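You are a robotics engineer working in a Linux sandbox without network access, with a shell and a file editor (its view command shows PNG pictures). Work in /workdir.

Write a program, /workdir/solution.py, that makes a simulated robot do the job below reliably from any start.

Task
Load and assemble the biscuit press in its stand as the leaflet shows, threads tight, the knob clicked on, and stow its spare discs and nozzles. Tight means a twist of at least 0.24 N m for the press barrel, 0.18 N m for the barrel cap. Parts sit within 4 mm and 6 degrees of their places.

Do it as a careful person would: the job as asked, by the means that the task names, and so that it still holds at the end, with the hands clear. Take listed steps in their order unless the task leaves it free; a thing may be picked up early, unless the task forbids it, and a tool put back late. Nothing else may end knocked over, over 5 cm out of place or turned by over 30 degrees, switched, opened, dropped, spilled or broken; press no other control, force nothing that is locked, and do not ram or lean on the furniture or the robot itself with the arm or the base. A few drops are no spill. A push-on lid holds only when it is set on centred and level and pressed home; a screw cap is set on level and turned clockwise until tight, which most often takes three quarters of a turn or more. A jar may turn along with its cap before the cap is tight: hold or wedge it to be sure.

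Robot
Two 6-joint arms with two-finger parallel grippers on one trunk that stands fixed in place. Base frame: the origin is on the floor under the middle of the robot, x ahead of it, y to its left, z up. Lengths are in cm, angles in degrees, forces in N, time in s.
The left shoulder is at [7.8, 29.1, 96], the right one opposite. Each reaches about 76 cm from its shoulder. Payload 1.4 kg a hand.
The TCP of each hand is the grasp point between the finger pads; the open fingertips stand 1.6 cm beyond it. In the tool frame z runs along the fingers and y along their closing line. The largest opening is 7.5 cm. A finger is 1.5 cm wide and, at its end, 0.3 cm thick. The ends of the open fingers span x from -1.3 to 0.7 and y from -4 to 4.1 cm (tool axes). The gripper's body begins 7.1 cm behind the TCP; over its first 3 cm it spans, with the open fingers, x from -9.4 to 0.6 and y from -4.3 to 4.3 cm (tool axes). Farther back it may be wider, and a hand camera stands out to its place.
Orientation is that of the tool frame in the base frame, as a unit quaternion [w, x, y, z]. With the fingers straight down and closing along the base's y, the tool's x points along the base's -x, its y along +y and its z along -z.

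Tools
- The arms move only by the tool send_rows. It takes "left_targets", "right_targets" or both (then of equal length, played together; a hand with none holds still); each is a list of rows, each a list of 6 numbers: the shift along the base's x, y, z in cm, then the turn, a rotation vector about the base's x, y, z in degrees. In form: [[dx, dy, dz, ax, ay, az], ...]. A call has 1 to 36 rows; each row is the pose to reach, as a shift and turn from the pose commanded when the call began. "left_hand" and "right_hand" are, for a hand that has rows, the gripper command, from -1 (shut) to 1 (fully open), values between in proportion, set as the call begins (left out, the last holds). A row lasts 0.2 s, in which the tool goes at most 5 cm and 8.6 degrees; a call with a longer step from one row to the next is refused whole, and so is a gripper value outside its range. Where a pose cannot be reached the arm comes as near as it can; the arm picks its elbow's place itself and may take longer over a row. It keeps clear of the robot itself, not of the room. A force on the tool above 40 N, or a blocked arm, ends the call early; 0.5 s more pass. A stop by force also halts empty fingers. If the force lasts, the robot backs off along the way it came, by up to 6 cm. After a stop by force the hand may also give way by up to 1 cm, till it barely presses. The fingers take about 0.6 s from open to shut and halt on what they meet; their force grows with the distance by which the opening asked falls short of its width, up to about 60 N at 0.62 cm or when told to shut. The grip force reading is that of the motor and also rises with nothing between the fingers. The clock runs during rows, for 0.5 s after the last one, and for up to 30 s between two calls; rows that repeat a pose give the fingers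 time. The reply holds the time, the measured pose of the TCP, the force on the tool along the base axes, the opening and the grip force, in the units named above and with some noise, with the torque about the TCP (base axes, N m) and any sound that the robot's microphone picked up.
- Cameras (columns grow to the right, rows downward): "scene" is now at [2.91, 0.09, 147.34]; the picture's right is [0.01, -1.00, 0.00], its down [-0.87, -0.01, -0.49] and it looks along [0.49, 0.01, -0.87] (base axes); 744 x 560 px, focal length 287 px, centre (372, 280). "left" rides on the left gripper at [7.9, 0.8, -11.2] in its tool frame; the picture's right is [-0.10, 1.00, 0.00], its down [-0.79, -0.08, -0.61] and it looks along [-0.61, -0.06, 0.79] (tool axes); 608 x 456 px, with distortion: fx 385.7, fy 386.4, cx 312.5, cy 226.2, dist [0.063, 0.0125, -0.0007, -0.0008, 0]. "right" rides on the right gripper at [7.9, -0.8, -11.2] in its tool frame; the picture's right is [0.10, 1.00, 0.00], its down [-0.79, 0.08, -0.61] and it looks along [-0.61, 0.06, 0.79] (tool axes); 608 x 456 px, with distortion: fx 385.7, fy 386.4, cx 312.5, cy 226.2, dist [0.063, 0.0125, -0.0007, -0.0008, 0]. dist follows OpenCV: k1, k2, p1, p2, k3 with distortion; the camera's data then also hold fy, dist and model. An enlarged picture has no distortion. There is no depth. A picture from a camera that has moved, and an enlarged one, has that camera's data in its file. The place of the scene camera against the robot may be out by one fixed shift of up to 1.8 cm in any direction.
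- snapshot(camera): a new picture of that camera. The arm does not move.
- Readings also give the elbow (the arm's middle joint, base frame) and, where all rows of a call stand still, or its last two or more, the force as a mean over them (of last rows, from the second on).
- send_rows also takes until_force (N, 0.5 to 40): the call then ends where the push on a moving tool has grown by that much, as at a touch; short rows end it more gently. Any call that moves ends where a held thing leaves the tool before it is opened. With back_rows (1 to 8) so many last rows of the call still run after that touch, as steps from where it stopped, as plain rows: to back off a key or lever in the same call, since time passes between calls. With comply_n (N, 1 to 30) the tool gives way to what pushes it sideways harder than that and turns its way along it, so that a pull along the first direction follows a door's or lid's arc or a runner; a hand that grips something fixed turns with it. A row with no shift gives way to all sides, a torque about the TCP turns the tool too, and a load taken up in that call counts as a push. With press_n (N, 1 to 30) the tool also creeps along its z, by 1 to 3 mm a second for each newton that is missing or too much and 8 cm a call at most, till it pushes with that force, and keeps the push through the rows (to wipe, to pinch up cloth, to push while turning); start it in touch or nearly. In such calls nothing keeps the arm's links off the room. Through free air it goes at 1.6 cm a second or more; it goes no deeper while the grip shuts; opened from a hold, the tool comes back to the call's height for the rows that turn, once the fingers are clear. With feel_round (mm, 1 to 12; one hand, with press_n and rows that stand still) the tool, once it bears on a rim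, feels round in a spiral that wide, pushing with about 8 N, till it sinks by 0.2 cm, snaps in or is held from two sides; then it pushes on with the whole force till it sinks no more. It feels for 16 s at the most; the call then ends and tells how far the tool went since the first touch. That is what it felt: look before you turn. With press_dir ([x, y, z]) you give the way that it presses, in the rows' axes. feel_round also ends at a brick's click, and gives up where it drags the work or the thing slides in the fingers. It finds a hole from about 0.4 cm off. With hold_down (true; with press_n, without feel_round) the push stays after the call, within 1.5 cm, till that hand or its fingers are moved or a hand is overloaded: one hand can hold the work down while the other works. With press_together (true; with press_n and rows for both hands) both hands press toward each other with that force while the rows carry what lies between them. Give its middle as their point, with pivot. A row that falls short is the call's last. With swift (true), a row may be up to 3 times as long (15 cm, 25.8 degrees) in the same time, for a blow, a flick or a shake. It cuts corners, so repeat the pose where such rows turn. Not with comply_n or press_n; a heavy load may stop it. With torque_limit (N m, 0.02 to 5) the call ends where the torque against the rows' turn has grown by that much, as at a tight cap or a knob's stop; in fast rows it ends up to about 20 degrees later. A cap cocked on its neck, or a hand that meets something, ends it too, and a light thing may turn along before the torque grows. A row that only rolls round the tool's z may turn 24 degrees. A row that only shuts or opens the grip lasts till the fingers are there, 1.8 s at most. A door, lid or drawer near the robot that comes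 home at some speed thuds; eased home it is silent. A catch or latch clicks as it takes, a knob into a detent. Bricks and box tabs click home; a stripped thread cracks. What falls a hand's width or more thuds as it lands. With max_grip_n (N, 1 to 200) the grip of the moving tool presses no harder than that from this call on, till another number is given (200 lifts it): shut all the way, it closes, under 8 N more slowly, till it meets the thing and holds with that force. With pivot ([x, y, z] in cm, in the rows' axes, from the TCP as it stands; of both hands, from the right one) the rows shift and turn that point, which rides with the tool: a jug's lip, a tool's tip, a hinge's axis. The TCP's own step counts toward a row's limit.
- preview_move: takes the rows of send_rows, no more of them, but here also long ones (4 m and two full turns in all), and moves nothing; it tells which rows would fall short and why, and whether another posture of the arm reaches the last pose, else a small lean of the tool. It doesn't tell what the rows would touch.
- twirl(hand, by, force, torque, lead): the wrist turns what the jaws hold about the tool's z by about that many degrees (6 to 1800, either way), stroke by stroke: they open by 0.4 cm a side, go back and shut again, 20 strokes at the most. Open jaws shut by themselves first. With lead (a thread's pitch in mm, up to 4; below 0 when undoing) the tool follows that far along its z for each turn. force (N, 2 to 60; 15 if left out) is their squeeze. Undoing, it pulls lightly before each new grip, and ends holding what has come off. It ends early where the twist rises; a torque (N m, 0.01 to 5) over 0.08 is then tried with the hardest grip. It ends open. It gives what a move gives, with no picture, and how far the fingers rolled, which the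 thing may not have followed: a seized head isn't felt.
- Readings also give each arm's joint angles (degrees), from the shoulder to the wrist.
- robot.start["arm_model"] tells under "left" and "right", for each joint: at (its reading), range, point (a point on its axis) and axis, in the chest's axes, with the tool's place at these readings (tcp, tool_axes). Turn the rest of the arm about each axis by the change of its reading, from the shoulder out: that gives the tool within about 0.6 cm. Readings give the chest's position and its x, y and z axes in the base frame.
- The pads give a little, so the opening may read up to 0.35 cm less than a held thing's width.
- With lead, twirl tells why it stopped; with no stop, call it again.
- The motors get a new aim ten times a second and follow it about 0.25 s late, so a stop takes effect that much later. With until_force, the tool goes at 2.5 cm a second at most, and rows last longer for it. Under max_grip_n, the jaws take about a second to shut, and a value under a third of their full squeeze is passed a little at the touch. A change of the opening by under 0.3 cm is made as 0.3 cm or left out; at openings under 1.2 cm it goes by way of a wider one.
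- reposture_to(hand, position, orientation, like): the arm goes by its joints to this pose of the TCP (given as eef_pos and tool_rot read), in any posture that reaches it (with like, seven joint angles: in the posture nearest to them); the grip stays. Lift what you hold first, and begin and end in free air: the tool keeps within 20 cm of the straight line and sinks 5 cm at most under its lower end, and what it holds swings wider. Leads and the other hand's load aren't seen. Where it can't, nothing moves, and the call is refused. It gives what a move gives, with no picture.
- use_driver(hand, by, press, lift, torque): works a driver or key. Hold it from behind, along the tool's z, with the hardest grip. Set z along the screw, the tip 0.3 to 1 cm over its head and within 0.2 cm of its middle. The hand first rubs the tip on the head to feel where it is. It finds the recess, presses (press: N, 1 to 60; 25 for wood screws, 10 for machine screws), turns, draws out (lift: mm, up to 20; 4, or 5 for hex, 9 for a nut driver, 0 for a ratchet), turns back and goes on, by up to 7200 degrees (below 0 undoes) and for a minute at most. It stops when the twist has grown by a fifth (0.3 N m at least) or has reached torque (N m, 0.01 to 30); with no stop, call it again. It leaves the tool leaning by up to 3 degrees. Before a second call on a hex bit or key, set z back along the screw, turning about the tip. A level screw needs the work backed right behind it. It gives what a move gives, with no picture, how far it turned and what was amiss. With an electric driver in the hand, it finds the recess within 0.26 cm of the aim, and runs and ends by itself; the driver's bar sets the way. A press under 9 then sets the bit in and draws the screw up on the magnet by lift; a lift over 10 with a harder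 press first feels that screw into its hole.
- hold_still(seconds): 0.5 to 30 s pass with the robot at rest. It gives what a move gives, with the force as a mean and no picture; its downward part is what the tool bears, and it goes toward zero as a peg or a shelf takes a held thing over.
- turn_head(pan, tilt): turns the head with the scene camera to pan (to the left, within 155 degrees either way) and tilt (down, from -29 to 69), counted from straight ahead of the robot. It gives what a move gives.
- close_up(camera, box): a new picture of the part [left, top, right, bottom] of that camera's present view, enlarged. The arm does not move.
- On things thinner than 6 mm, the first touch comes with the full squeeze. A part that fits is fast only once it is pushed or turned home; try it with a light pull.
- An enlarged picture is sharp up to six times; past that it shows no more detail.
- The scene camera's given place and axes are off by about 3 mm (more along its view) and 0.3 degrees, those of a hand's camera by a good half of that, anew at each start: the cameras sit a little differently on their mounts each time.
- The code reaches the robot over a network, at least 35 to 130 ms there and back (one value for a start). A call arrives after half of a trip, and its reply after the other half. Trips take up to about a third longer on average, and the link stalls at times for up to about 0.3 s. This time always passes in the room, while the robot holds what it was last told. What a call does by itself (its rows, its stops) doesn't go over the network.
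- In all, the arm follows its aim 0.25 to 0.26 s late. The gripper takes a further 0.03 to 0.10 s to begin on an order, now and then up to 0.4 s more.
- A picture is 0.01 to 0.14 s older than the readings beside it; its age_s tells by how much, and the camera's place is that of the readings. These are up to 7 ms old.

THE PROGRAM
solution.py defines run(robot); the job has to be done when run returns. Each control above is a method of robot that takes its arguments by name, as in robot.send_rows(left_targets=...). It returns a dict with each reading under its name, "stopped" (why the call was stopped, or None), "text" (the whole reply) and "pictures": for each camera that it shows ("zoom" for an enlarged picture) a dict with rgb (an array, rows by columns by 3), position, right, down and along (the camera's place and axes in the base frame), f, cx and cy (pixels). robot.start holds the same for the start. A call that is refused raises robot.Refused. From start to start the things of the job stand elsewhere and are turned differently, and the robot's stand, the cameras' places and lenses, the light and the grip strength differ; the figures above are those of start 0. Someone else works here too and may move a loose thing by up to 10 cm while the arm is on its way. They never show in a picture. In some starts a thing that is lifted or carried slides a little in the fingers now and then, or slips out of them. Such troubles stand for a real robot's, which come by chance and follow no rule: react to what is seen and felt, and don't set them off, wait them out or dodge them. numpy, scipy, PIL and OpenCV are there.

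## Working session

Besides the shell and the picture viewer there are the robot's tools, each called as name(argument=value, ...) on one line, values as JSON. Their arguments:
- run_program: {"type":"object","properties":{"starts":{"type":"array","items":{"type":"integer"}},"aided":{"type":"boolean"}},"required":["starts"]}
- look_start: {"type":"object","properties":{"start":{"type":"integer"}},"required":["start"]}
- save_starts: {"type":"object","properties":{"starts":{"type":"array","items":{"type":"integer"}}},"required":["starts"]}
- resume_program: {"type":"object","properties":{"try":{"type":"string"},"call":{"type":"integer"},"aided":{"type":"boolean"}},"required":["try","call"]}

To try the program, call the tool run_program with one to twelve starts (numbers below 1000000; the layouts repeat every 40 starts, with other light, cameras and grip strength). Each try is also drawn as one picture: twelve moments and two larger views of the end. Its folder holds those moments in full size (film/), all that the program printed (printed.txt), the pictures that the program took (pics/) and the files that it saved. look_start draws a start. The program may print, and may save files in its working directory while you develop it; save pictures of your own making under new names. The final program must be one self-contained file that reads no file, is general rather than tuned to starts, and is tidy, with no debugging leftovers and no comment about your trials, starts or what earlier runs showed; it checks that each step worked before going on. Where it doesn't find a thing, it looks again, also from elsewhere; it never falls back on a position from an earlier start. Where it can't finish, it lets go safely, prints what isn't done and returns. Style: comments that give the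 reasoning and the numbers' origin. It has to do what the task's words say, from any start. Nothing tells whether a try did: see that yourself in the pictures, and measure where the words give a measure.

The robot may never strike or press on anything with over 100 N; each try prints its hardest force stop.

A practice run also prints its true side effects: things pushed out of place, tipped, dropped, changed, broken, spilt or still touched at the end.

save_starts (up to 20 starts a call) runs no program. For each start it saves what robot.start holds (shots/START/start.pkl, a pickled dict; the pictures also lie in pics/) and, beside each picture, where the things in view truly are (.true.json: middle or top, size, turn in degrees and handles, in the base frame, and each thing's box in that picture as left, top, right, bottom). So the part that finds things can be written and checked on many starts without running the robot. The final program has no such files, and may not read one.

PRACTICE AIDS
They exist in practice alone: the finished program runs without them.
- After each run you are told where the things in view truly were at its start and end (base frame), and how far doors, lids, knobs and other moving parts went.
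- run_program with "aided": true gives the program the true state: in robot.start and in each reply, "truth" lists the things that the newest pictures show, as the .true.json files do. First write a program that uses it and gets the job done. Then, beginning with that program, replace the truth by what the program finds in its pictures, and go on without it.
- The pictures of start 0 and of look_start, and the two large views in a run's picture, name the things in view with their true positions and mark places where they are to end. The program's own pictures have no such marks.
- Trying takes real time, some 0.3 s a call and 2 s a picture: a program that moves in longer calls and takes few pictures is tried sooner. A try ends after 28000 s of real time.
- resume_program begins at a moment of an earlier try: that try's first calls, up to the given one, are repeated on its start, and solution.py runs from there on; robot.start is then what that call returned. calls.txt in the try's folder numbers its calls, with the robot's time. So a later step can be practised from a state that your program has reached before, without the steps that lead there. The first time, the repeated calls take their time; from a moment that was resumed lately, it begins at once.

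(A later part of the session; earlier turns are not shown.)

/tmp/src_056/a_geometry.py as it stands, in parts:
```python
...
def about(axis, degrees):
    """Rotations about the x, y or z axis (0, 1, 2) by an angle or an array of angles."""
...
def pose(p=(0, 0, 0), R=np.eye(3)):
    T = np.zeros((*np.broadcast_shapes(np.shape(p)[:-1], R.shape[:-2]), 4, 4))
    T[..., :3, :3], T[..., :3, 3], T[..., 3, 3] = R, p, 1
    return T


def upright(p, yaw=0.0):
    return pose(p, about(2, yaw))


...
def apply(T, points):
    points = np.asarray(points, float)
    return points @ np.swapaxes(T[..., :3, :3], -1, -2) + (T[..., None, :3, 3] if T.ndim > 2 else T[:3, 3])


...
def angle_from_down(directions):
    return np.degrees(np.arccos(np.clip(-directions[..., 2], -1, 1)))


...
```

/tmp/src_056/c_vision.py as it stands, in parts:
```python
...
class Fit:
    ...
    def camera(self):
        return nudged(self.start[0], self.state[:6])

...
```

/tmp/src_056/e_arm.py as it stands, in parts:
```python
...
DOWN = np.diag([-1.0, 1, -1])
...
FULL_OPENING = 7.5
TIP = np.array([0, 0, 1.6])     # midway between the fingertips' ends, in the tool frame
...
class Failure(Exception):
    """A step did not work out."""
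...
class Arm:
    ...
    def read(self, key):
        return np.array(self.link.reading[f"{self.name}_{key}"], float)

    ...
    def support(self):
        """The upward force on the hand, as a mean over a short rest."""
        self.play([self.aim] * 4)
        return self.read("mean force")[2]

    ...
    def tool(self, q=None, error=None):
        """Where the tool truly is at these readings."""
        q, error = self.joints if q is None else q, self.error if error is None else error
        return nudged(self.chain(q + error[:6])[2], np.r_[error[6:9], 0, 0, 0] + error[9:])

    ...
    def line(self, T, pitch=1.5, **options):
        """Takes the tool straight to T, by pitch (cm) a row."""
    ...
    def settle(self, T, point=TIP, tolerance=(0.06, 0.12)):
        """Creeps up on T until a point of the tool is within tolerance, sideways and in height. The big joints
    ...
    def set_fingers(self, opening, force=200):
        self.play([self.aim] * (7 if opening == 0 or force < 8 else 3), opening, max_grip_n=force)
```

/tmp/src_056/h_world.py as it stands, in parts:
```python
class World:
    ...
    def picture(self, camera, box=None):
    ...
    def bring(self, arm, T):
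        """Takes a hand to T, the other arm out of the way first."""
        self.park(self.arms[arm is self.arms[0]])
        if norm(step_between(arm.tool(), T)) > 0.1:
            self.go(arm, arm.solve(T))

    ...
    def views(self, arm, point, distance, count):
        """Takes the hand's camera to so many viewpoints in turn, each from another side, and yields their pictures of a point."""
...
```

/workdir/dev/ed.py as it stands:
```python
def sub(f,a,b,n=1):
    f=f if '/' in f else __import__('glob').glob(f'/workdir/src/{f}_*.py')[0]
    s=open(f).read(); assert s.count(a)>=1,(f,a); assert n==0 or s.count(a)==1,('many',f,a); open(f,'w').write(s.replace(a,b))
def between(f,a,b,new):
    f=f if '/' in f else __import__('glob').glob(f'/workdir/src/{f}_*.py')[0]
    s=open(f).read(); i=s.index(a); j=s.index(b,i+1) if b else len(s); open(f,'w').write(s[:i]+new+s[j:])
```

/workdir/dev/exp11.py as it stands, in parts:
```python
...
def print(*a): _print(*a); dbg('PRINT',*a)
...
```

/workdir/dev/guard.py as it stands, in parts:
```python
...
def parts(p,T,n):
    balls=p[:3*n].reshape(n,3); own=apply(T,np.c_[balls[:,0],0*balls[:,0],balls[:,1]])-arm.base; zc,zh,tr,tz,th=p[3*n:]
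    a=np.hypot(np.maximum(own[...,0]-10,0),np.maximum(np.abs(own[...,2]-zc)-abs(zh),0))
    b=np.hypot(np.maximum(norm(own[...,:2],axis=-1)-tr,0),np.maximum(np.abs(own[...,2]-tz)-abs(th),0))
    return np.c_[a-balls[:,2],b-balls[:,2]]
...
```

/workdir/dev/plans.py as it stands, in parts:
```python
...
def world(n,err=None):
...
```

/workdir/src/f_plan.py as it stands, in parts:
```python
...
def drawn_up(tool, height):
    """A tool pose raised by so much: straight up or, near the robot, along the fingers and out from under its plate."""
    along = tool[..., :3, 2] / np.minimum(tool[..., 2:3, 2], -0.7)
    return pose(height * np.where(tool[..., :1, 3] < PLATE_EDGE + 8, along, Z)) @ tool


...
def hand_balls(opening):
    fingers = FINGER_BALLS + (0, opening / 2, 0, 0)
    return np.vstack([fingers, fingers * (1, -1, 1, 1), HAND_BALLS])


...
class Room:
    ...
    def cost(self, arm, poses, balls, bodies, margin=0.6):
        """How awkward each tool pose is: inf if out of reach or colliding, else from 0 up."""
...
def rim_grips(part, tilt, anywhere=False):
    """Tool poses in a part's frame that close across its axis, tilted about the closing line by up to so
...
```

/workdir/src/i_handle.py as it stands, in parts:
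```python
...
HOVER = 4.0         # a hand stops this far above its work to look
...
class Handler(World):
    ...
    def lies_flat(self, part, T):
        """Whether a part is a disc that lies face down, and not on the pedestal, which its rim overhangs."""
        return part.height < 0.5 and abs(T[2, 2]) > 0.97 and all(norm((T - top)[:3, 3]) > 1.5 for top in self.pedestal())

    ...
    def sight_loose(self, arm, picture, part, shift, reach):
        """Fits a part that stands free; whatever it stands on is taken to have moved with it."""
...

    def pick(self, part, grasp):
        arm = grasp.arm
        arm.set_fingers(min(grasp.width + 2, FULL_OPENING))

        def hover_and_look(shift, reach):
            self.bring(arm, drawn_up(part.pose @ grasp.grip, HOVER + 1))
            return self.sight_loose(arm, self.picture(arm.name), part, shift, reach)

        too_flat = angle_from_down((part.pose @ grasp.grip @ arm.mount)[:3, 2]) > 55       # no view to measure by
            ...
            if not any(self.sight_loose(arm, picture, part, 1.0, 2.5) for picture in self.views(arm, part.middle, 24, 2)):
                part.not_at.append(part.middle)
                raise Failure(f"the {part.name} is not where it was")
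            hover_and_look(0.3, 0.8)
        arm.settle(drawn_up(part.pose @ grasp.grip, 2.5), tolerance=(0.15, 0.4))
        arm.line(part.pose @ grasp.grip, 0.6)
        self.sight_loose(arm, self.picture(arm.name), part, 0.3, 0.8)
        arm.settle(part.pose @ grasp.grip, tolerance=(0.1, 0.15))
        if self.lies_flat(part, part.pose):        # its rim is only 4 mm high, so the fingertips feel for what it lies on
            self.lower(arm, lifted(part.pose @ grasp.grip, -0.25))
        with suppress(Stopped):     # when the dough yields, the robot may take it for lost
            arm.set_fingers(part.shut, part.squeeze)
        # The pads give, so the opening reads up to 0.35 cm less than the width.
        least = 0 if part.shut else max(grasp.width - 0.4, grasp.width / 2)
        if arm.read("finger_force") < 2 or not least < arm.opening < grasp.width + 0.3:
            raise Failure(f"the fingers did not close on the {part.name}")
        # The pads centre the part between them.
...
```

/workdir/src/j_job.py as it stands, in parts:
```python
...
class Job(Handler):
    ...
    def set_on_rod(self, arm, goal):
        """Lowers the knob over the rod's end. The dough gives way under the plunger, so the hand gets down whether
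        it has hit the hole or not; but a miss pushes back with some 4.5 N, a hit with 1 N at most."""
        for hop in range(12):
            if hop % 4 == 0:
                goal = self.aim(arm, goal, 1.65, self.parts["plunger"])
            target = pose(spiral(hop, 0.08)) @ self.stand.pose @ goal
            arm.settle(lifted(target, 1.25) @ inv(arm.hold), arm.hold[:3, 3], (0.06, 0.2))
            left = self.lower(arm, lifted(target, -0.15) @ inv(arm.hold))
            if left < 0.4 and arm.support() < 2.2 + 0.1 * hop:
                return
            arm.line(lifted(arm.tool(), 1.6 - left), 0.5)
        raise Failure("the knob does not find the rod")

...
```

```bash
cd /workdir; python3 - <<'EOF'
exec(open('/workdir/dev/ed.py').read())
sub('j','''        it has hit the hole or not; but a miss pushes back with some 4.5 N, a hit with 1 N at most."""''',
'''        it has hit the hole or not; but a miss pushes back with 3 to 5 N at the full depth, a hit with 1 N at most."""''')
sub('j','''            if left < 0.4 and arm.support() < 2.2 + 0.1 * hop:''','''            if arm.support() + 4 * max(left, 0) < 2.1 + 0.07 * hop:       # the dough gives 1 cm for every 4 N''')
between('i','    def pick(self, part, grasp):','        if self.lies_flat(part, part.pose):        # its rim','''    def close_in(self, part, grasp):
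        """Brings the open fingers round a part, guided by the hand's camera. Tells whether a last look still shows it there."""
        arm = grasp.arm

        def hover_and_look(shift, reach):
            self.bring(arm, drawn_up(part.pose @ grasp.grip, HOVER + 1))
            return self.sight_loose(arm, self.picture(arm.name), part, shift, reach)

        arm.set_fingers(min(grasp.width + 2, FULL_OPENING))
        too_flat = angle_from_down((part.pose @ grasp.grip @ arm.mount)[:3, 2]) > 55       # no view to measure by
        if too_flat or not hover_and_look(1.0, 2.5):
            if not any(self.sight_loose(arm, picture, part, 1.0, 2.5) for picture in self.views(arm, part.middle, 24, 2)):
                part.not_at.append(part.middle)
                raise Failure(f"the {part.name} is not where it was")
            arm.set_fingers(min(grasp.width + 2, FULL_OPENING))
            hover_and_look(0.3, 0.8)
        arm.settle(drawn_up(part.pose @ grasp.grip, 2.5), tolerance=(0.15, 0.4))
        arm.line(part.pose @ grasp.grip, 0.6)
        return self.sight_loose(arm, self.picture(arm.name), part, 0.3, 0.8) or too_flat

    def pick(self, part, grasp):
        arm = grasp.arm
        if not self.close_in(part, grasp):      # someone may just have moved it
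            arm.line(drawn_up(arm.tool(), HOVER + 1), 0.8)
            self.close_in(part, grasp)
        arm.settle(part.pose @ grasp.grip, tolerance=(0.1, 0.15))
''')
EOF
sed -n '/def close_in/,/def release/p' src/i_handle.py; cat dev/ed.py; cat src/d_parts.py
```

```text
    def close_in(self, part, grasp):
        """Brings the open fingers round a part, guided by the hand's camera. Tells whether a last look still shows it there."""
        arm = grasp.arm

        def hover_and_look(shift, reach):
            self.bring(arm, drawn_up(part.pose @ grasp.grip, HOVER + 1))
            return self.sight_loose(arm, self.picture(arm.name), part, shift, reach)

        arm.set_fingers(min(grasp.width + 2, FULL_OPENING))
        too_flat = angle_from_down((part.pose @ grasp.grip @ arm.mount)[:3, 2]) > 55       # no view to measure by
        if too_flat or not hover_and_look(1.0, 2.5):
            if not any(self.sight_loose(arm, picture, part, 1.0, 2.5) for picture in self.views(arm, part.middle, 24, 2)):
                part.not_at.append(part.middle)
                raise Failure(f"the {part.name} is not where it was")
            arm.set_fingers(min(grasp.width + 2, FULL_OPENING))
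            hover_and_look(0.3, 0.8)
        arm.settle(drawn_up(part.pose @ grasp.grip, 2.5), tolerance=(0.15, 0.4))
        arm.line(part.pose @ grasp.grip, 0.6)
        return self.sight_loose(arm, self.picture(arm.name), part, 0.3, 0.8) or too_flat

    def pick(self, part, grasp):
        arm = grasp.arm
        if not self.close_in(part, grasp):      # someone may just have moved it
            arm.line(drawn_up(arm.tool(), HOVER + 1), 0.8)
            self.close_in(part, grasp)
        arm.settle(part.pose @ grasp.grip, tolerance=(0.1, 0.15))
        if self.lies_flat(part, part.pose):        # its rim is only 4 mm high, so the fingertips feel for what it lies on
            self.lower(arm, lifted(part.pose @ grasp.grip, -0.25))
        with suppress(Stopped):     # when the dough yields, the robot may take it for lost
            arm.set_fingers(part.shut, part.squeeze)
        # The pads give, so the opening reads up to 0.35 cm less than the width.
        least = 0 if part.shut else max(grasp.width - 0.4, grasp.width / 2)
        if arm.read("finger_force") < 2 or not least < arm.opening < grasp.width + 0.3:
            raise Failure(f"the fingers did not close on the {part.name}")
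        # The pads centre the part between them.
        arm.hold = inv(arm.tool()) @ part.pose
        arm.hold[1, 3] -= apply(arm.hold, Z * part.grip)[1]
        arm.load, arm.taken_from, arm.held_width = part, part.pose, arm.opening
        part.held, part.seat, part.carrier, part.laid_out = True, None, None, None
        arm.line(drawn_up(arm.tool(), HOVER), 0.8)

    def release(self, arm, opening, rise):
def sub(f,a,b,n=1):
    f=f if '/' in f else __import__('glob').glob(f'/workdir/src/{f}_*.py')[0]
    s=open(f).read(); assert s.count(a)>=1,(f,a); assert n==0 or s.count(a)==1,('many',f,a); open(f,'w').write(s.replace(a,b))
def between(f,a,b,new):
    f=f if '/' in f else __import__('glob').glob(f'/workdir/src/{f}_*.py')[0]
    s=open(f).read(); i=s.index(a); j=s.index(b,i+1) if b else len(s); open(f,'w').write(s[:i]+new+s[j:])

# ---------------------------------------------------------------------------
# The things of the job. Sizes are measured from enlarged camera pictures. A
# part's z axis points up as it sits in the press; its origin is at its foot.
# ---------------------------------------------------------------------------

BOARD = 2.2     # the stand's top face, above the table
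SOCKET, SLOTS, PEGS = (-5.8, 0), ((2.5, 2.4), (2.5, -2.4)), ((8.3, 2.4), (8.3, -2.4))
PEDESTAL, BLOCK_SLOTS = (-3.8, 0), ((3.5, 2.2), (3.5, -2.2))
DISC_RADIUS = 2.2


def slot_walls(x, y, floor):
    return [wall for side in (-1, 1) for wall in (
        block("wood", (x, y + side * 0.55, floor + 0.8), (5.4, 0.4, 1.6)),
        block("wood", (x + side * 2.465, y, floor + 0.8), (0.47, 0.7, 1.6)))]


def stand_solids():
    hexagon = dict(bore=2.87, at=SOCKET, sides=6, bore_sides=6)
    solids = [block("wood", (0, 0, BOARD - 0.9), (20.96, 9.5, 1.8)),
              turned("wood", BOARD, BOARD + 0.6, 3.52, edges="b", **hexagon),
              turned("grey", BOARD + 0.6, BOARD + 0.62, 3.52, edges="t", **hexagon)]
    for slot, peg in zip(SLOTS, PEGS):
        solids += slot_walls(*slot, BOARD) + [turned("wood", BOARD, BOARD + 0.8, 0.83, at=peg),
                                              turned("wood", BOARD + 0.8, BOARD + 1.17, 0.83, 0.55, at=peg, edges="ft")]
    return solids


def block_solids():
    return [block("wood", (0, 0, 0.6), (14, 8, 1.2)), turned("wood", 1.2, 2.2, 1.3, at=PEDESTAL, edges=""),
            *slot_walls(*BLOCK_SLOTS[0], 1.2), *slot_walls(*BLOCK_SLOTS[1], 1.2)]


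def dough_solids(sides=0):
    return [turned("dough", *section, sides=sides, edges=edges)
            for *section, edges in ((0, 1.2, 1.67, 1.75, "bf"), (1.2, 3.65, 1.75, "f"), (3.65, 4.85, 1.75, 1.67, "ft"))]


def squashed_dough(direction, width):
    """The dough between the pads: even the lightest grip flattens it by a fifth."""
    M, solids = np.eye(3) - (1 - width / 3.5) * np.outer(direction, direction), []
    for solid in dough_solids(24):
        solids.append(hull("dough", solid.corners @ M))
        solids[-1].lines = np.array(solid.lines) @ M
    return solids


def finger_solids(opening):
    """Both fingers and the gripper's body, in the tool frame. A finger is a tapering plate,
    given by z, front edge, back edge and thickness of five sections."""
    sections = ((1.6, 0.68, -0.69, 0.15), (-1.09, 0.57, -2.68, 0.74), (-2.56, 0.72, -3.56, 1.16),
                (-4.52, 0.7, -4.77, 2.01), (-6.2, 0.7, -6.5, 2.4))
    solids = [block("black", (-4.3, 0, -9), (10.4, 18, 5.8))]
    solids[0].lines = []
    for side in (-1, 1):
        corners = np.array([[(x, side * (opening / 2 + 0.04 + y), z) for x, y in ((front, thick), (back, 0), (front, 0), (back, 0.5 * thick))]
                            for z, front, back, thick in sections])
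        for k in range(4):
            solids.append(hull("black", corners[k:k + 2].reshape(-1, 3)))
            # The edges that stand out against the table as the hand's camera sees them.
            solids[-1].lines = [corners[k:k + 2, 0]] * (k < 3) + [corners[k:k + 2, 1]] * (k < 2) + [corners[0, 1:3]] * (k == 0)
    return solids


class Part(Body):
    """colour: the material to search for, and mark: its height on the part.
    grips: heights on the axis that the pads close on, the usual one first; reach: how far the fingertips go past that point.
    width: the opening there; shut: the opening that is asked for, and squeeze: the most force in N to get there.
    period: the turn about z after which the part looks the same (0 if it is round)."""

    def __init__(self, name, solids, colour, mark, grips=(0,), reach=0.0, width=0.0, shut=0.0, squeeze=25, period=0, two_sided=False):
        super().__init__(solids, None)
        self.name, self.colour, self.mark, self.period, self.two_sided = name, colour, mark, period, two_sided
        self.grips, self.grip, self.reach, self.width, self.shut, self.squeeze = grips, grips[0], reach, width, shut, squeeze
        self.height, self.radius = self.corners[:, 2].max(), norm(self.corners[:, :2], axis=1).max()
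        self.laid_out = pose()      # how it lies on the table at the start
        self.carrier = None         # what it lies on, if that is not the table
        self.seat = None            # its pose in the stand's frame, once it is in place
        self.not_at = []            # places where a close look did not find it
        self.leads = []             # places where it may have fallen, still to be looked at
        self.ghost = None           # a body where it may still be, to keep clear of until it is found
        self.done = False           # whether its step of the leaflet is finished

    @property
    def middle(self):
        return apply(self.pose, Z * self.height / 2)

    @property
    def end_over_end(self):
        return pose(Z * self.height, about(0, 180))

    @property
    def tilt(self):
        return angle(self.pose[:3, 2], Z)


def make_parts():
    def disc(colour):
        return Part(f"{colour} disc", [turned(colour, 0, 0.4, DISC_RADIUS - 0.02)], colour, 0.4, [0.2], 0.2, 4.4, two_sided=True)

    def nozzle(name):
        return Part(name, [turned("mirror", 0, 1.29, 1.25), turned("mirror", 1.29, 3.8, 1.25, 0.54, bore=0.44, edges="ft"),
                           turned("hollow", 3.7, 3.78, 0.44, edges="")], "steel", 2.6, [0.9], 0.55, 2.5)

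    parts = [
        Part("stand", stand_solids(), "wood", BOARD, period=360),
        Part("drying block", block_solids(), "wood", 1.2, period=360),
        Part("saucer", [turned("white", 0, 1.1, 2.8, 4.2, bore=2.6, edges="t")], "white", 0.8),
        Part("ring", [turned("teal", 0, 0.4, 2.8, bore=1.8, sides=6), turned("teal", 0.4, 1.6, 2.8, bore=2.3, sides=6)],
             "teal", 1.2, [1.3, 0.8, 0.3], 0.35, 5.6, period=60),
        Part("cap", [turned("teal", 0, 1.2, 2.7, bore=2.27), turned("teal", 1.2, 1.5, 2.7, bore=0.48)], "teal", 1.2, [0.9, 0.4], 0.6, 5.4),
        Part("barrel", [turned("glass", 0.01, 10, 2.2, bore=2.0, edges="f"), turned("teal", 1.3, 2.0, 2.23, bore=2.15, edges="bt"),
                        *(turned("thread", *ends, 2.28, bore=2.16, edges="bt") for ends in ((0, 0.57), (9.5, 9.95)))],
             "teal", 1.65, [8.6, 5, 1.5], 1.0, 4.4),
        # Soft food keeps a dent from about 7 N on. A light grip comes out a newton or two harder than asked,
        # and far harder when the gripper reacts late; so the fingers are also told to stop where it takes about 7 N.
        Part("dough", dough_solids(), "dough", 3.5, [3.3], 0.8, 3.5, shut=2.7, squeeze=3.5, two_sided=True),
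        Part("plunger", [turned("plastic", 0, 0.67, 1.9), turned("mirror", 0.67, 9.07, 0.4, edges="ft"),
                         turned("mirror", 9.07, 9.2, 0.4, 0.28, edges="t")], "white", 0.6, [8, 5.5, 3.5], 1.2, 0.8),
        Part("knob", [turned("plastic", 0, 1.57, 1.08, 1.14, edges="bf"), turned("plastic", 1.57, 2.52, 1.8),
                      turned("plastic", 2.52, 2.72, 1.8, 1.6, edges="ft"), turned("plastic", 2.72, 2.9, 1.6, 1.35, edges="t")],
             "white", 2.5, [2.1, 1.7], 0.8, 3.6),
        disc("red"), disc("blue"), disc("yellow"), nozzle("first nozzle"), nozzle("second nozzle")]
    parts = {part.name: part for part in parts}
    parts["barrel"].laid_out, parts["dough"].laid_out = resting_poses(parts["barrel"])[1], pose(0.4 * Z)
    for name in ("saucer", "red disc", "blue disc", "yellow disc"):     # found by way of the dough and the drying block
        parts[name].laid_out = None
        parts["dough" if name == "saucer" else name].carrier = parts["saucer" if name == "saucer" else "drying block"]
    return parts


def on_edge(x, y, floor):
    """A disc standing in a slot that runs along x."""
    return pose((x, y + 0.2, floor + DISC_RADIUS), about(0, 90))


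def resting_poses(part):
    """The ways a round part can lie on a flat top at the origin: one for each long edge of its profile."""
    radii = part.corners[:, 0] if part.period else norm(part.corners[:, :2], axis=1)
    profile = np.c_[np.r_[radii, -radii], np.tile(part.corners[:, 2], 2)].round(3)
    outline, poses = ConvexHull(profile), []
    lengths = norm(np.diff(profile[outline.simplices], axis=1)[:, 0], axis=1)
    for length, (out, up, offset) in sorted(zip(lengths, outline.equations), key=lambda edge: -edge[0]):
        if out > -1e-6 and length > 0.9 and not (part.two_sided and up > 0.99):
            R = about(1, np.degrees(np.arctan2(out, -up)))
            if all(angle(R[:, 2], T[:3, 2]) > 8 for T in poses):
                poses.append(pose((-R[0, 2] * part.mark, 0, -offset), R))
    return sorted(poses, key=lambda T: -T[2, 2])


def leaning_poses(part):
    """Poses at every tilt, with the lowest point on a flat top at the origin."""
    turns = (about(1, np.arange(20, 91 if part.two_sided else 161, 20))[:, None] @ about(2, np.arange(0, part.period or 1, 30))).reshape(-1, 3, 3)
    return [pose((-R[0, 2] * part.mark, 0, -(part.corners @ R[2]).min()), R) for R in turns]


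def come_to_rest(part, T, table):
    """A measured pose, made exact if it is close to one in which the part rests on the table."""
    for rest in resting_poses(part):
        for sign in (1, -1) if part.two_sided else (1,):
            axis = about(2, heading(T[:3, 2])) @ (abs(rest[0, 2]), 0, sign * rest[2, 2])
            exact = pose(swing(T[:3, 2], axis) @ (-T[:3, 2] * part.height / 2) + apply(T, Z * part.height / 2), swing(T[:3, 2], axis) @ T[:3, :3])
            gap = apply(exact, part.corners)[:, 2].min() - table
            if angle(T[:3, 2], axis) < 7 and abs(gap) < 0.45:
                return lifted(exact, -gap)
    return T
```

```bash
cd /workdir; python3 - <<'EOF'
exec(open('/workdir/dev/ed.py').read())
sub('j','''2.1 + 0.07 * hop:       # the dough gives 1 cm for every 4 N''','''2.1 + 0.07 * hop:       # a hand that stops higher feels less''')
EOF
cat src/a_geometry.py | sed -n 1,94p; sed -n 1,50p src/g_survey.py; cat dev/rests.py; cat dev/drop.py
```

```text
from collections import Counter
from contextlib import suppress
from itertools import chain, islice, product

import cv2
import numpy as np
from scipy.linalg import block_diag
from scipy.ndimage import distance_transform_edt
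from scipy.spatial import ConvexHull
from scipy.spatial.distance import cdist
from scipy.spatial.transform import Rotation

# ---------------------------------------------------------------------------
# Geometry. Lengths are in cm and angles in degrees; a pose is a 4 x 4 matrix.
# ---------------------------------------------------------------------------

X, Y, Z = np.eye(3)
norm = np.linalg.norm


def unit(v):
    return v / (norm(v, axis=-1, keepdims=True) + 1e-12)


def rot(vector):
    return Rotation.from_rotvec(np.radians(vector)).as_matrix()


def rotvec(R):
    return np.degrees(Rotation.from_matrix(R[:3, :3]).as_rotvec())


def about(axis, degrees):
    """Rotations about the x, y or z axis (0, 1, 2) by an angle or an array of angles."""
    c, s = np.cos(np.radians(degrees)), np.sin(np.radians(degrees))
    i, j = (axis + 1) % 3, (axis + 2) % 3
    R = np.zeros((*np.shape(degrees), 3, 3))
    R[..., axis, axis], R[..., i, i], R[..., j, j], R[..., j, i], R[..., i, j] = 1, c, c, s, -s
    return R


def pose(p=(0, 0, 0), R=np.eye(3)):
    T = np.zeros((*np.broadcast_shapes(np.shape(p)[:-1], R.shape[:-2]), 4, 4))
    T[..., :3, :3], T[..., :3, 3], T[..., 3, 3] = R, p, 1
    return T


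def upright(p, yaw=0.0):
    return pose(p, about(2, yaw))


def inv(T):
    return pose(-T[:3, :3].T @ T[:3, 3], T[:3, :3].T)


def apply(T, points):
    points = np.asarray(points, float)
    return points @ np.swapaxes(T[..., :3, :3], -1, -2) + (T[..., None, :3, 3] if T.ndim > 2 else T[:3, 3])


def nudged(T, step):
    """T shifted by step[:3] and turned about its own origin by the rotation vector step[3:]."""
    return pose(T[..., :3, 3] + step[:3], rot(step[3:]) @ T[..., :3, :3])


def step_between(A, B):
    """The step that nudges pose A into pose B."""
    return np.r_[B[:3, 3] - A[:3, 3], rotvec(B[:3, :3] @ A[:3, :3].T)]


def lifted(T, height):
    return pose(Z * height) @ T


def heading(v):
    return np.degrees(np.arctan2(v[1], v[0]))


def angle(a, b):
    return np.degrees(np.arccos(np.clip(unit(a) @ unit(b), -1, 1)))


def angle_from_down(directions):
    return np.degrees(np.arccos(np.clip(-directions[..., 2], -1, 1)))


def swing(a, b):
    """The least rotation that takes direction a to direction b."""
    return rot(unit(np.cross(a, b)) * angle(a, b))


def wrap(degrees, period=360.0):
    return (degrees + period / 2) % period - period / 2


# ---------------------------------------------------------------------------
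# Finding things: the head camera maps the table, the hand cameras look closely.
# ---------------------------------------------------------------------------

FOUND = 0.42            # a fit with a lower score shows something else
GLIMPSED = 0.3          # the same for a find that more looks are to bear out
TRACKED = 0.22          # the same for a fit that begins close to where the thing has to be
USUAL_TABLE = 73.0      # only where the search begins: the stand's apparent size gives the true height


def lying(shift, turn=10.0, lean=0.3):
    """Covariance of a thing on a level top: free to slide and turn, not to rise."""
    return spread((shift, shift, 0.03 + 0.02 * lean), (lean, lean, turn))


def neighbours(picture, body, bodies):
    """Those bodies that may hide this one in the picture or border on it."""
    def cone(b):
        to_middle = apply(b.pose, b.corners.mean(0)) - picture.pose[:3, 3]
        return to_middle, np.degrees(norm(np.ptp(b.corners, axis=0)) / 2 / norm(to_middle))
    direction, width = cone(body)
    return [b for b in bodies if b is not body and (b.held or angle(cone(b)[0], direction) < width + cone(b)[1] + 4)]


def covered_by(picture, bodies, margin):
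    """Mask of the pixels that show these bodies, grown by margin pixels."""
    mask = np.zeros(picture.size[::-1], np.uint8)
    for body in bodies:
        for solid in body.solids:
            corners = apply(inv(picture.pose) @ body.pose, solid.corners)
            if corners[:, 2].max() > 1:
                cv2.fillConvexPoly(mask, cv2.convexHull(picture.project(corners).clip(-3000, 3000).astype(np.int32)), 1)
    return cv2.dilate(mask, np.ones((2 * margin + 1,) * 2, np.uint8)) > 0


def blobs(heat, radius):
    """How much a map stands out at each place as a spot of that radius; wide areas and long lines don't."""
    heat = cv2.GaussianBlur(heat, (0, 0), 0.6 * radius)
    grid = np.stack(np.meshgrid(*map(np.arange, heat.shape[::-1])), -1)
    steps = ring_points(2 * radius, 0, 12)[:6, :2]
    return heat - np.max([sample(heat, grid + step) + sample(heat, grid - step) for step in steps], axis=0) / 2


def colour_spots(picture, part, room, known):
    """Pixels where a spot of a part's colour and size stands out, other than on some known bodies."""
    columns, rows = np.meshgrid(*[np.arange(0, n, 4) for n in picture.size])
    grid = np.stack([columns, rows], -1)
    ground = picture.at_height(grid, room.table + 0.7 * part.mark).reshape(*rows.shape, 3)
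    size = min(part.radius, 7) * picture.focal[0] / 4 / np.median(norm(ground - picture.pose[:3, 3], axis=2))
# rests.py PART... : offline take/stage for each resting pose at random spots
exec(open('/workdir/dev/plans.py').read().split("if __name__")[0])
def dry_take(j,step):
    p=j.parts[step.name]; got=[]
    def pick(part,g): got.append((g,part.pose)); part.carrier=None
    def set_down(arm,t): p.pose=t
    j.pick,j.set_down=pick,set_down
    try: j.take(step,p); ok=''
    except Failure as e: ok='FAIL'
    return '+'.join(f"{g.arm.name[0]}{g.cost:.0f}({angle((T@g.grip)[:3,2],-Z):.0f}>{angle((g.target@g.grip)[:3,2],-Z):.0f})" for g,T in got)+ok
if __name__=='__main__':
  for name in sys.argv[1:]:
    step=[s for s in STEPS if s.name==name][0]
    for k,rest in enumerate(resting_poses(make_parts()[name])):
        out=[]; t0=time.time()
        for n in eval(os.environ.get('L','0,2,3,12')):
            rng=np.random.default_rng(n); j=world(n); p=j.parts[name]
            for s in STEPS[:STEPS.index(step)]: j.parts[s.name].seat=s.seat
            j.move_with_stand(); a=p.middle; b=(j.stand.pose@step.seat)[:3,3]
            for _ in range(300):
                xy=(a+(b-a)*rng.uniform(0,0.7))[:2]+rng.normal(0,4,2)
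                p.pose=upright((*xy,j.room.table),rng.uniform(0,360))@rest; c=apply(p.pose,p.corners)
                if min(gaps_to(o,c,np.zeros(len(c))).min() for o in j.room.bodies(p))>1.0 and xy[0]>20 and j.room.gaps_to_backdrop(c).min()>1.5 and xy[0]<66: break
            p.carrier=p.laid_out=None
            at=p.middle; out.append(dry_take(j,step)); out[-1]+=str(at.round())*('FAIL' in out[-1])
        print(name,f'tilt {angle(rest[:3,2],Z):.0f}:',' | '.join(out),f'{time.time()-t0:.0f}s',flush=True)

# ---- drop harness ----
DROP=dict(armed=False,done=set(),rng=None,p=0.5)
_pk=Handler.pick
def pk(self,part,grasp):
    _pk(self,part,grasp)
    if DROP['rng'] is None: DROP['rng']=np.random.default_rng(int(abs(sum(self.link.robot.start['left_joint angles']))*1000))
    DROP['armed']=part.name not in DROP['done'] and DROP['rng'].random()<DROP['p']; DROP['done'].add(part.name)
Handler.pick=pk
_fo=Arm.follow
def fo(self,path,*a,**k):
    if DROP['armed'] and self.load and norm((self.tool(path[-1])-self.tool())[:3,3])>8:
        DROP['armed']=False; r=DROP['rng']; pts=np.array([self.joints,*path]); u=r.uniform(0.1,0.75)*(len(pts)-1); i=int(u)
        q=pts[i]+(u-i)*(pts[i+1]-pts[i])+np.r_[0,0,0,r.uniform(-9,9,2),0]
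        _fo(self,[*pts[1:i+1],q]); dbg('DROP',self.load.name,'at',(self.tool()@self.hold)[:3,3].round(1))
        self.play([self.aim]*3,self.opening+1.5,max_grip_n=200); self.play([self.aim]*8,0)
        raise Failure('test drop')
    return _fo(self,path,*a,**k)
Arm.follow=fo
```

```bash
cd /workdir; cat dev/plans.py | head -40; cat > /tmp/meet.py <<'EOF'
exec(open('/workdir/dev/plans.py').read().split("if __name__")[0])
j=world(0); R=j.room
for name in ('cap','ring'):
  p=j.parts[name]; p.pose=None
  for giver,taker in (j.arms,):
    for t in (150,180,210):
        g1=pose(Z*0.6,about(2,90)@about(1,t)@DOWN); g1=g1@pose(np.array([0.3,0,1])*0.6-TIP)
        g2s=(upright((0,0,0),np.array([90,270] if name=='cap' else [60,120,240,300]))[:,None]@rim_grips(p,45)[0][:13]).reshape(-1,4,4)
        b1=hand_balls(p.width); c1=apply(g1,b1[:,:3]); b2=hand_balls(p.width+2)
        gap=np.array([(cdist(apply(g,b2[:,:3]),c1)-b1[:,3]-b2[:,3:]).min() for g in g2s])
        print(name,t,'gaps',gap.round(1)[:26])
        res=[]
        for x,y,z,yaw,el in product((30,38),(-6,0,6),(18,26),(-30,-60,-90,-120,-150),(-15,0,15,30)):
            H=pose((x,y,73+z),about(2,yaw)@about(1,90-el)@about(2,np.arange(0,360,15)))
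            c=R.cost(giver,H@g1,b1,[])
            for k in np.flatnonzero(np.isfinite(c)):
                c2=R.cost(taker,H[k]@g2s[gap>0.2],b2,[])
                if np.isfinite(c2.min()): res.append((round(c[k]+c2.min(),2),x,y,z,yaw,el,k*15,int(angle_from_down((H[k]@g1)[:3,2])),int(angle_from_down((H[k]@g2s[gap>0.2][c2.argmin()])[:3,2]))))
        res.sort(); print(len(res)); 
        for r in res[:6]: print('  ',[float(v) for v in r])
EOF
python3 /tmp/meet.py
```

```text
exec(open('/workdir/dev/lib.py').read())
import os
NAMES={'press stand':'stand','six-sided end ring':'ring','chilled dough roll':'dough','plunger':'plunger','press barrel':'barrel','barrel cap':'cap','plunger knob':'knob','saucer':'saucer','drying block':'drying block'}
def world(n,err=None):
    if os.path.exists(f'/workdir/surv/{n}.pkl'):
        j=Job(Fake(n)); st=pickle.load(open(f'/workdir/surv/{n}.pkl','rb')); j.room.__dict__.update(st['room']); j.note='real'
        for k,d in st['parts'].items(): j.parts[k].__dict__.update(d); j.parts[k].carrier=j.parts.get(d['carrier'])
        for a in j.arms: a.error[8]=j.room.table-73
        return j
    f=Fake(n); j=Job(f); j.room.table=73.0; noz=['first nozzle','second nozzle']; L=layout(n)
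    for t in L:
        nm=NAMES.get(t['name']) or (noz.pop(0) if t['name']=='piping nozzle' and noz else None)
        if not nm: continue
        p=j.parts[nm]; base=upright((*t['centre'][:2],73),t['yaw'])
        if nm=='barrel':
            pic=Picture(f.start['pictures']['scene']); opts=[]
            for by in (0,90,180,270):
                T=base@upright((0,0,0),by)@p.laid_out; T[:2,3]+=np.array(t['centre'][:2])-apply(T,Z*5)[:2]
                opts.append((Fit(pic,Body(p.solids,T),lying(1.5,3),[]).slide(2.5).refine().score,by,T))
            sc,by,p.pose=max(opts,key=lambda o:o[0]); j.note=f'[by{by} {sc:.2f}]'
        elif nm=='dough': p.pose=base@p.laid_out
        else: p.pose=base
    r=j.parts['drying block']
    if r.pose is not None:
        j.parts['red disc'].pose=r.pose@pose((*PEDESTAL,2.2)); j.parts['blue disc'].pose=r.pose@on_edge(*BLOCK_SLOTS[0],1.2); j.parts['yellow disc'].pose=r.pose@on_edge(*BLOCK_SLOTS[1],1.2)
    j.overview=Picture(f.start['pictures']['scene']); chart_table(j.room,j.overview,j.room.bodies())
    j.room.bare=np.maximum(j.room.bare,np.where((np.arange(190)[:,None]*.5+5<45)&(np.arange(190)[:,None]*.5+5>20)&(np.abs(np.arange(320)*.5-75)<36),6,0))
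    if err is not None:
        for a in j.arms: a.error[:6]=err.normal(0,2,6)
    return j
BY=0
def dry(j,out):
    for step in STEPS:
        p=j.parts[step.name]
        if p.pose is None: out.append(f'{step.name[:4]}:?'); continue
        got=[]
        def pick(part,g): got.append(g); part.carrier=None
        def set_down(arm,t): p.pose=t
        j.pick,j.set_down=pick,set_down
        try: j.take(step,p); out.append(f"{step.name[:4]}:"+'+'.join(f'{g.arm.name[0]}{g.cost:.0f}'+(f'R{angle(g.grip[:3,2],-Z):.0f}' if step.seat[2,2]<.5 and g.width>1 else '') for g in got))
cap 150 gaps [3.1 3.1 3.2 3.2 3.1 3.1 3.1 3.1 3.  2.9 2.7 2.5 2.4 3.1 3.1 3.2 3.2 3.1 3.1 3.1 3.1 3.  2.9 2.7 2.5 2.4]
323
   [0.0, 30.0, -6.0, 18.0, -120.0, 0.0, 120.0, 64.0, 69.0]
   [0.0, 30.0, -6.0, 26.0, -120.0, 0.0, 120.0, 64.0, 69.0]
   [0.0, 30.0, -6.0, 26.0, -120.0, 0.0, 135.0, 69.0, 60.0]
   [0.0, 30.0, 0.0, 26.0, -120.0, 0.0, 120.0, 64.0, 69.0]
   [0.0, 30.0, 6.0, 18.0, -120.0, 0.0, 120.0, 64.0, 69.0]
   [0.0, 30.0, 6.0, 18.0, -120.0, 15.0, 90.0, 75.0, 79.0]
cap 180 gaps [2.9 3.  3.  2.9 2.9 2.9 2.9 2.9 2.9 2.8 2.6 2.4 2.2 2.9 3.  3.  2.9 2.9 2.9 2.9 2.9 2.9 2.8 2.6 2.4 2.2]
325
   [0.0, 38.0, -6.0, 18.0, -90.0, -15.0, 150.0, 74.0, 65.0]
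   [0.0, 38.0, -6.0, 18.0, -90.0, -15.0, 165.0, 74.0, 61.0]
   [0.0, 38.0, -6.0, 18.0, -90.0, -15.0, 180.0, 74.0, 60.0]
   [0.0, 38.0, -6.0, 18.0, -90.0, 0.0, 195.0, 90.0, 46.0]
   [0.0, 38.0, -6.0, 26.0, -90.0, -15.0, 165.0, 74.0, 61.0]
   [0.0, 38.0, -6.0, 26.0, -90.0, -15.0, 180.0, 74.0, 75.0]
cap 210 gaps [2.  2.2 2.2 2.2 2.2 2.1 2.1 2.1 1.9 1.7 1.4 1.2 0.9 2.  2.2 2.2 2.2 2.2 2.1 2.1 2.1 1.9 1.7 1.4 1.2 0.9]
699
   [0.0, 30.0, -6.0, 18.0, -120.0, 15.0, 285.0, 75.0, 68.0]
   [0.0, 30.0, -6.0, 26.0, -120.0, 0.0, 300.0, 64.0, 69.0]
   [0.0, 30.0, -6.0, 26.0, -120.0, 15.0, 285.0, 75.0, 69.0]
   [0.0, 30.0, -6.0, 26.0, -60.0, -15.0, 195.0, 69.0, 61.0]
   [0.0, 30.0, -6.0, 26.0, -60.0, -15.0, 210.0, 62.0, 72.0]
   [0.0, 30.0, 0.0, 26.0, -120.0, 0.0, 300.0, 64.0, 69.0]
ring 150 gaps [1.9 1.9 1.9 1.9 1.9 2.  2.  2.  2.  1.9 1.9 1.8 1.7 2.1 2.2 2.2 2.2 2.1 2.1 2.1 2.  1.9 1.8 1.7 1.7 1.5]
398
   [0.0, 30.0, -6.0, 18.0, -120.0, 0.0, 90.0, 60.0, 69.0]
   [0.0, 30.0, -6.0, 26.0, -120.0, 0.0, 90.0, 60.0, 69.0]
   [0.0, 30.0, -6.0, 26.0, -120.0, 0.0, 105.0, 61.0, 59.0]
   [0.0, 30.0, -6.0, 26.0, -120.0, 0.0, 120.0, 64.0, 52.0]
   [0.0, 30.0, -6.0, 26.0, -120.0, 0.0, 135.0, 69.0, 46.0]
   [0.0, 30.0, 0.0, 26.0, -120.0, 0.0, 90.0, 60.0, 69.0]
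ring 180 gaps [1.9 2.  2.  2.  2.  2.  2.  2.  1.8 1.7 1.6 1.5 1.5 1.8 1.9 1.9 1.9 1.9 1.9 1.9 1.9 1.8 1.7 1.7 1.6 1.6]
475
   [0.0, 38.0, -6.0, 18.0, -90.0, -15.0, 150.0, 74.0, 60.0]
   [0.0, 38.0, -6.0, 18.0, -90.0, -15.0, 180.0, 74.0, 65.0]
   [0.0, 38.0, -6.0, 18.0, -90.0, -15.0, 195.0, 75.0, 61.0]
   [0.0, 38.0, -6.0, 18.0, -90.0, -15.0, 210.0, 75.0, 60.0]
   [0.0, 38.0, -6.0, 18.0, -90.0, 0.0, 195.0, 90.0, 68.0]
   [0.0, 38.0, -6.0, 18.0, -90.0, 0.0, 210.0, 90.0, 59.0]
ring 210 gaps [1.2 1.2 1.1 1.  1.  1.  0.9 0.9 0.9 0.8 0.7 0.5 0.4 0.8 0.8 0.8 0.8 0.8 0.8 0.8 0.9 0.9 1.  1.1 1.2 1.3]
953
   [0.0, 30.0, -6.0, 18.0, -120.0, 0.0, 270.0, 59.0, 69.0]
   [0.0, 30.0, -6.0, 18.0, -120.0, 15.0, 285.0, 75.0, 48.0]
   [0.0, 30.0, -6.0, 18.0, -90.0, -15.0, 195.0, 69.0, 61.0]
   [0.0, 30.0, -6.0, 18.0, -60.0, -15.0, 225.0, 55.0, 61.0]
   [0.0, 30.0, -6.0, 18.0, -60.0, -15.0, 240.0, 50.0, 72.0]
   [0.0, 30.0, -6.0, 26.0, -120.0, 0.0, 270.0, 59.0, 69.0]
```

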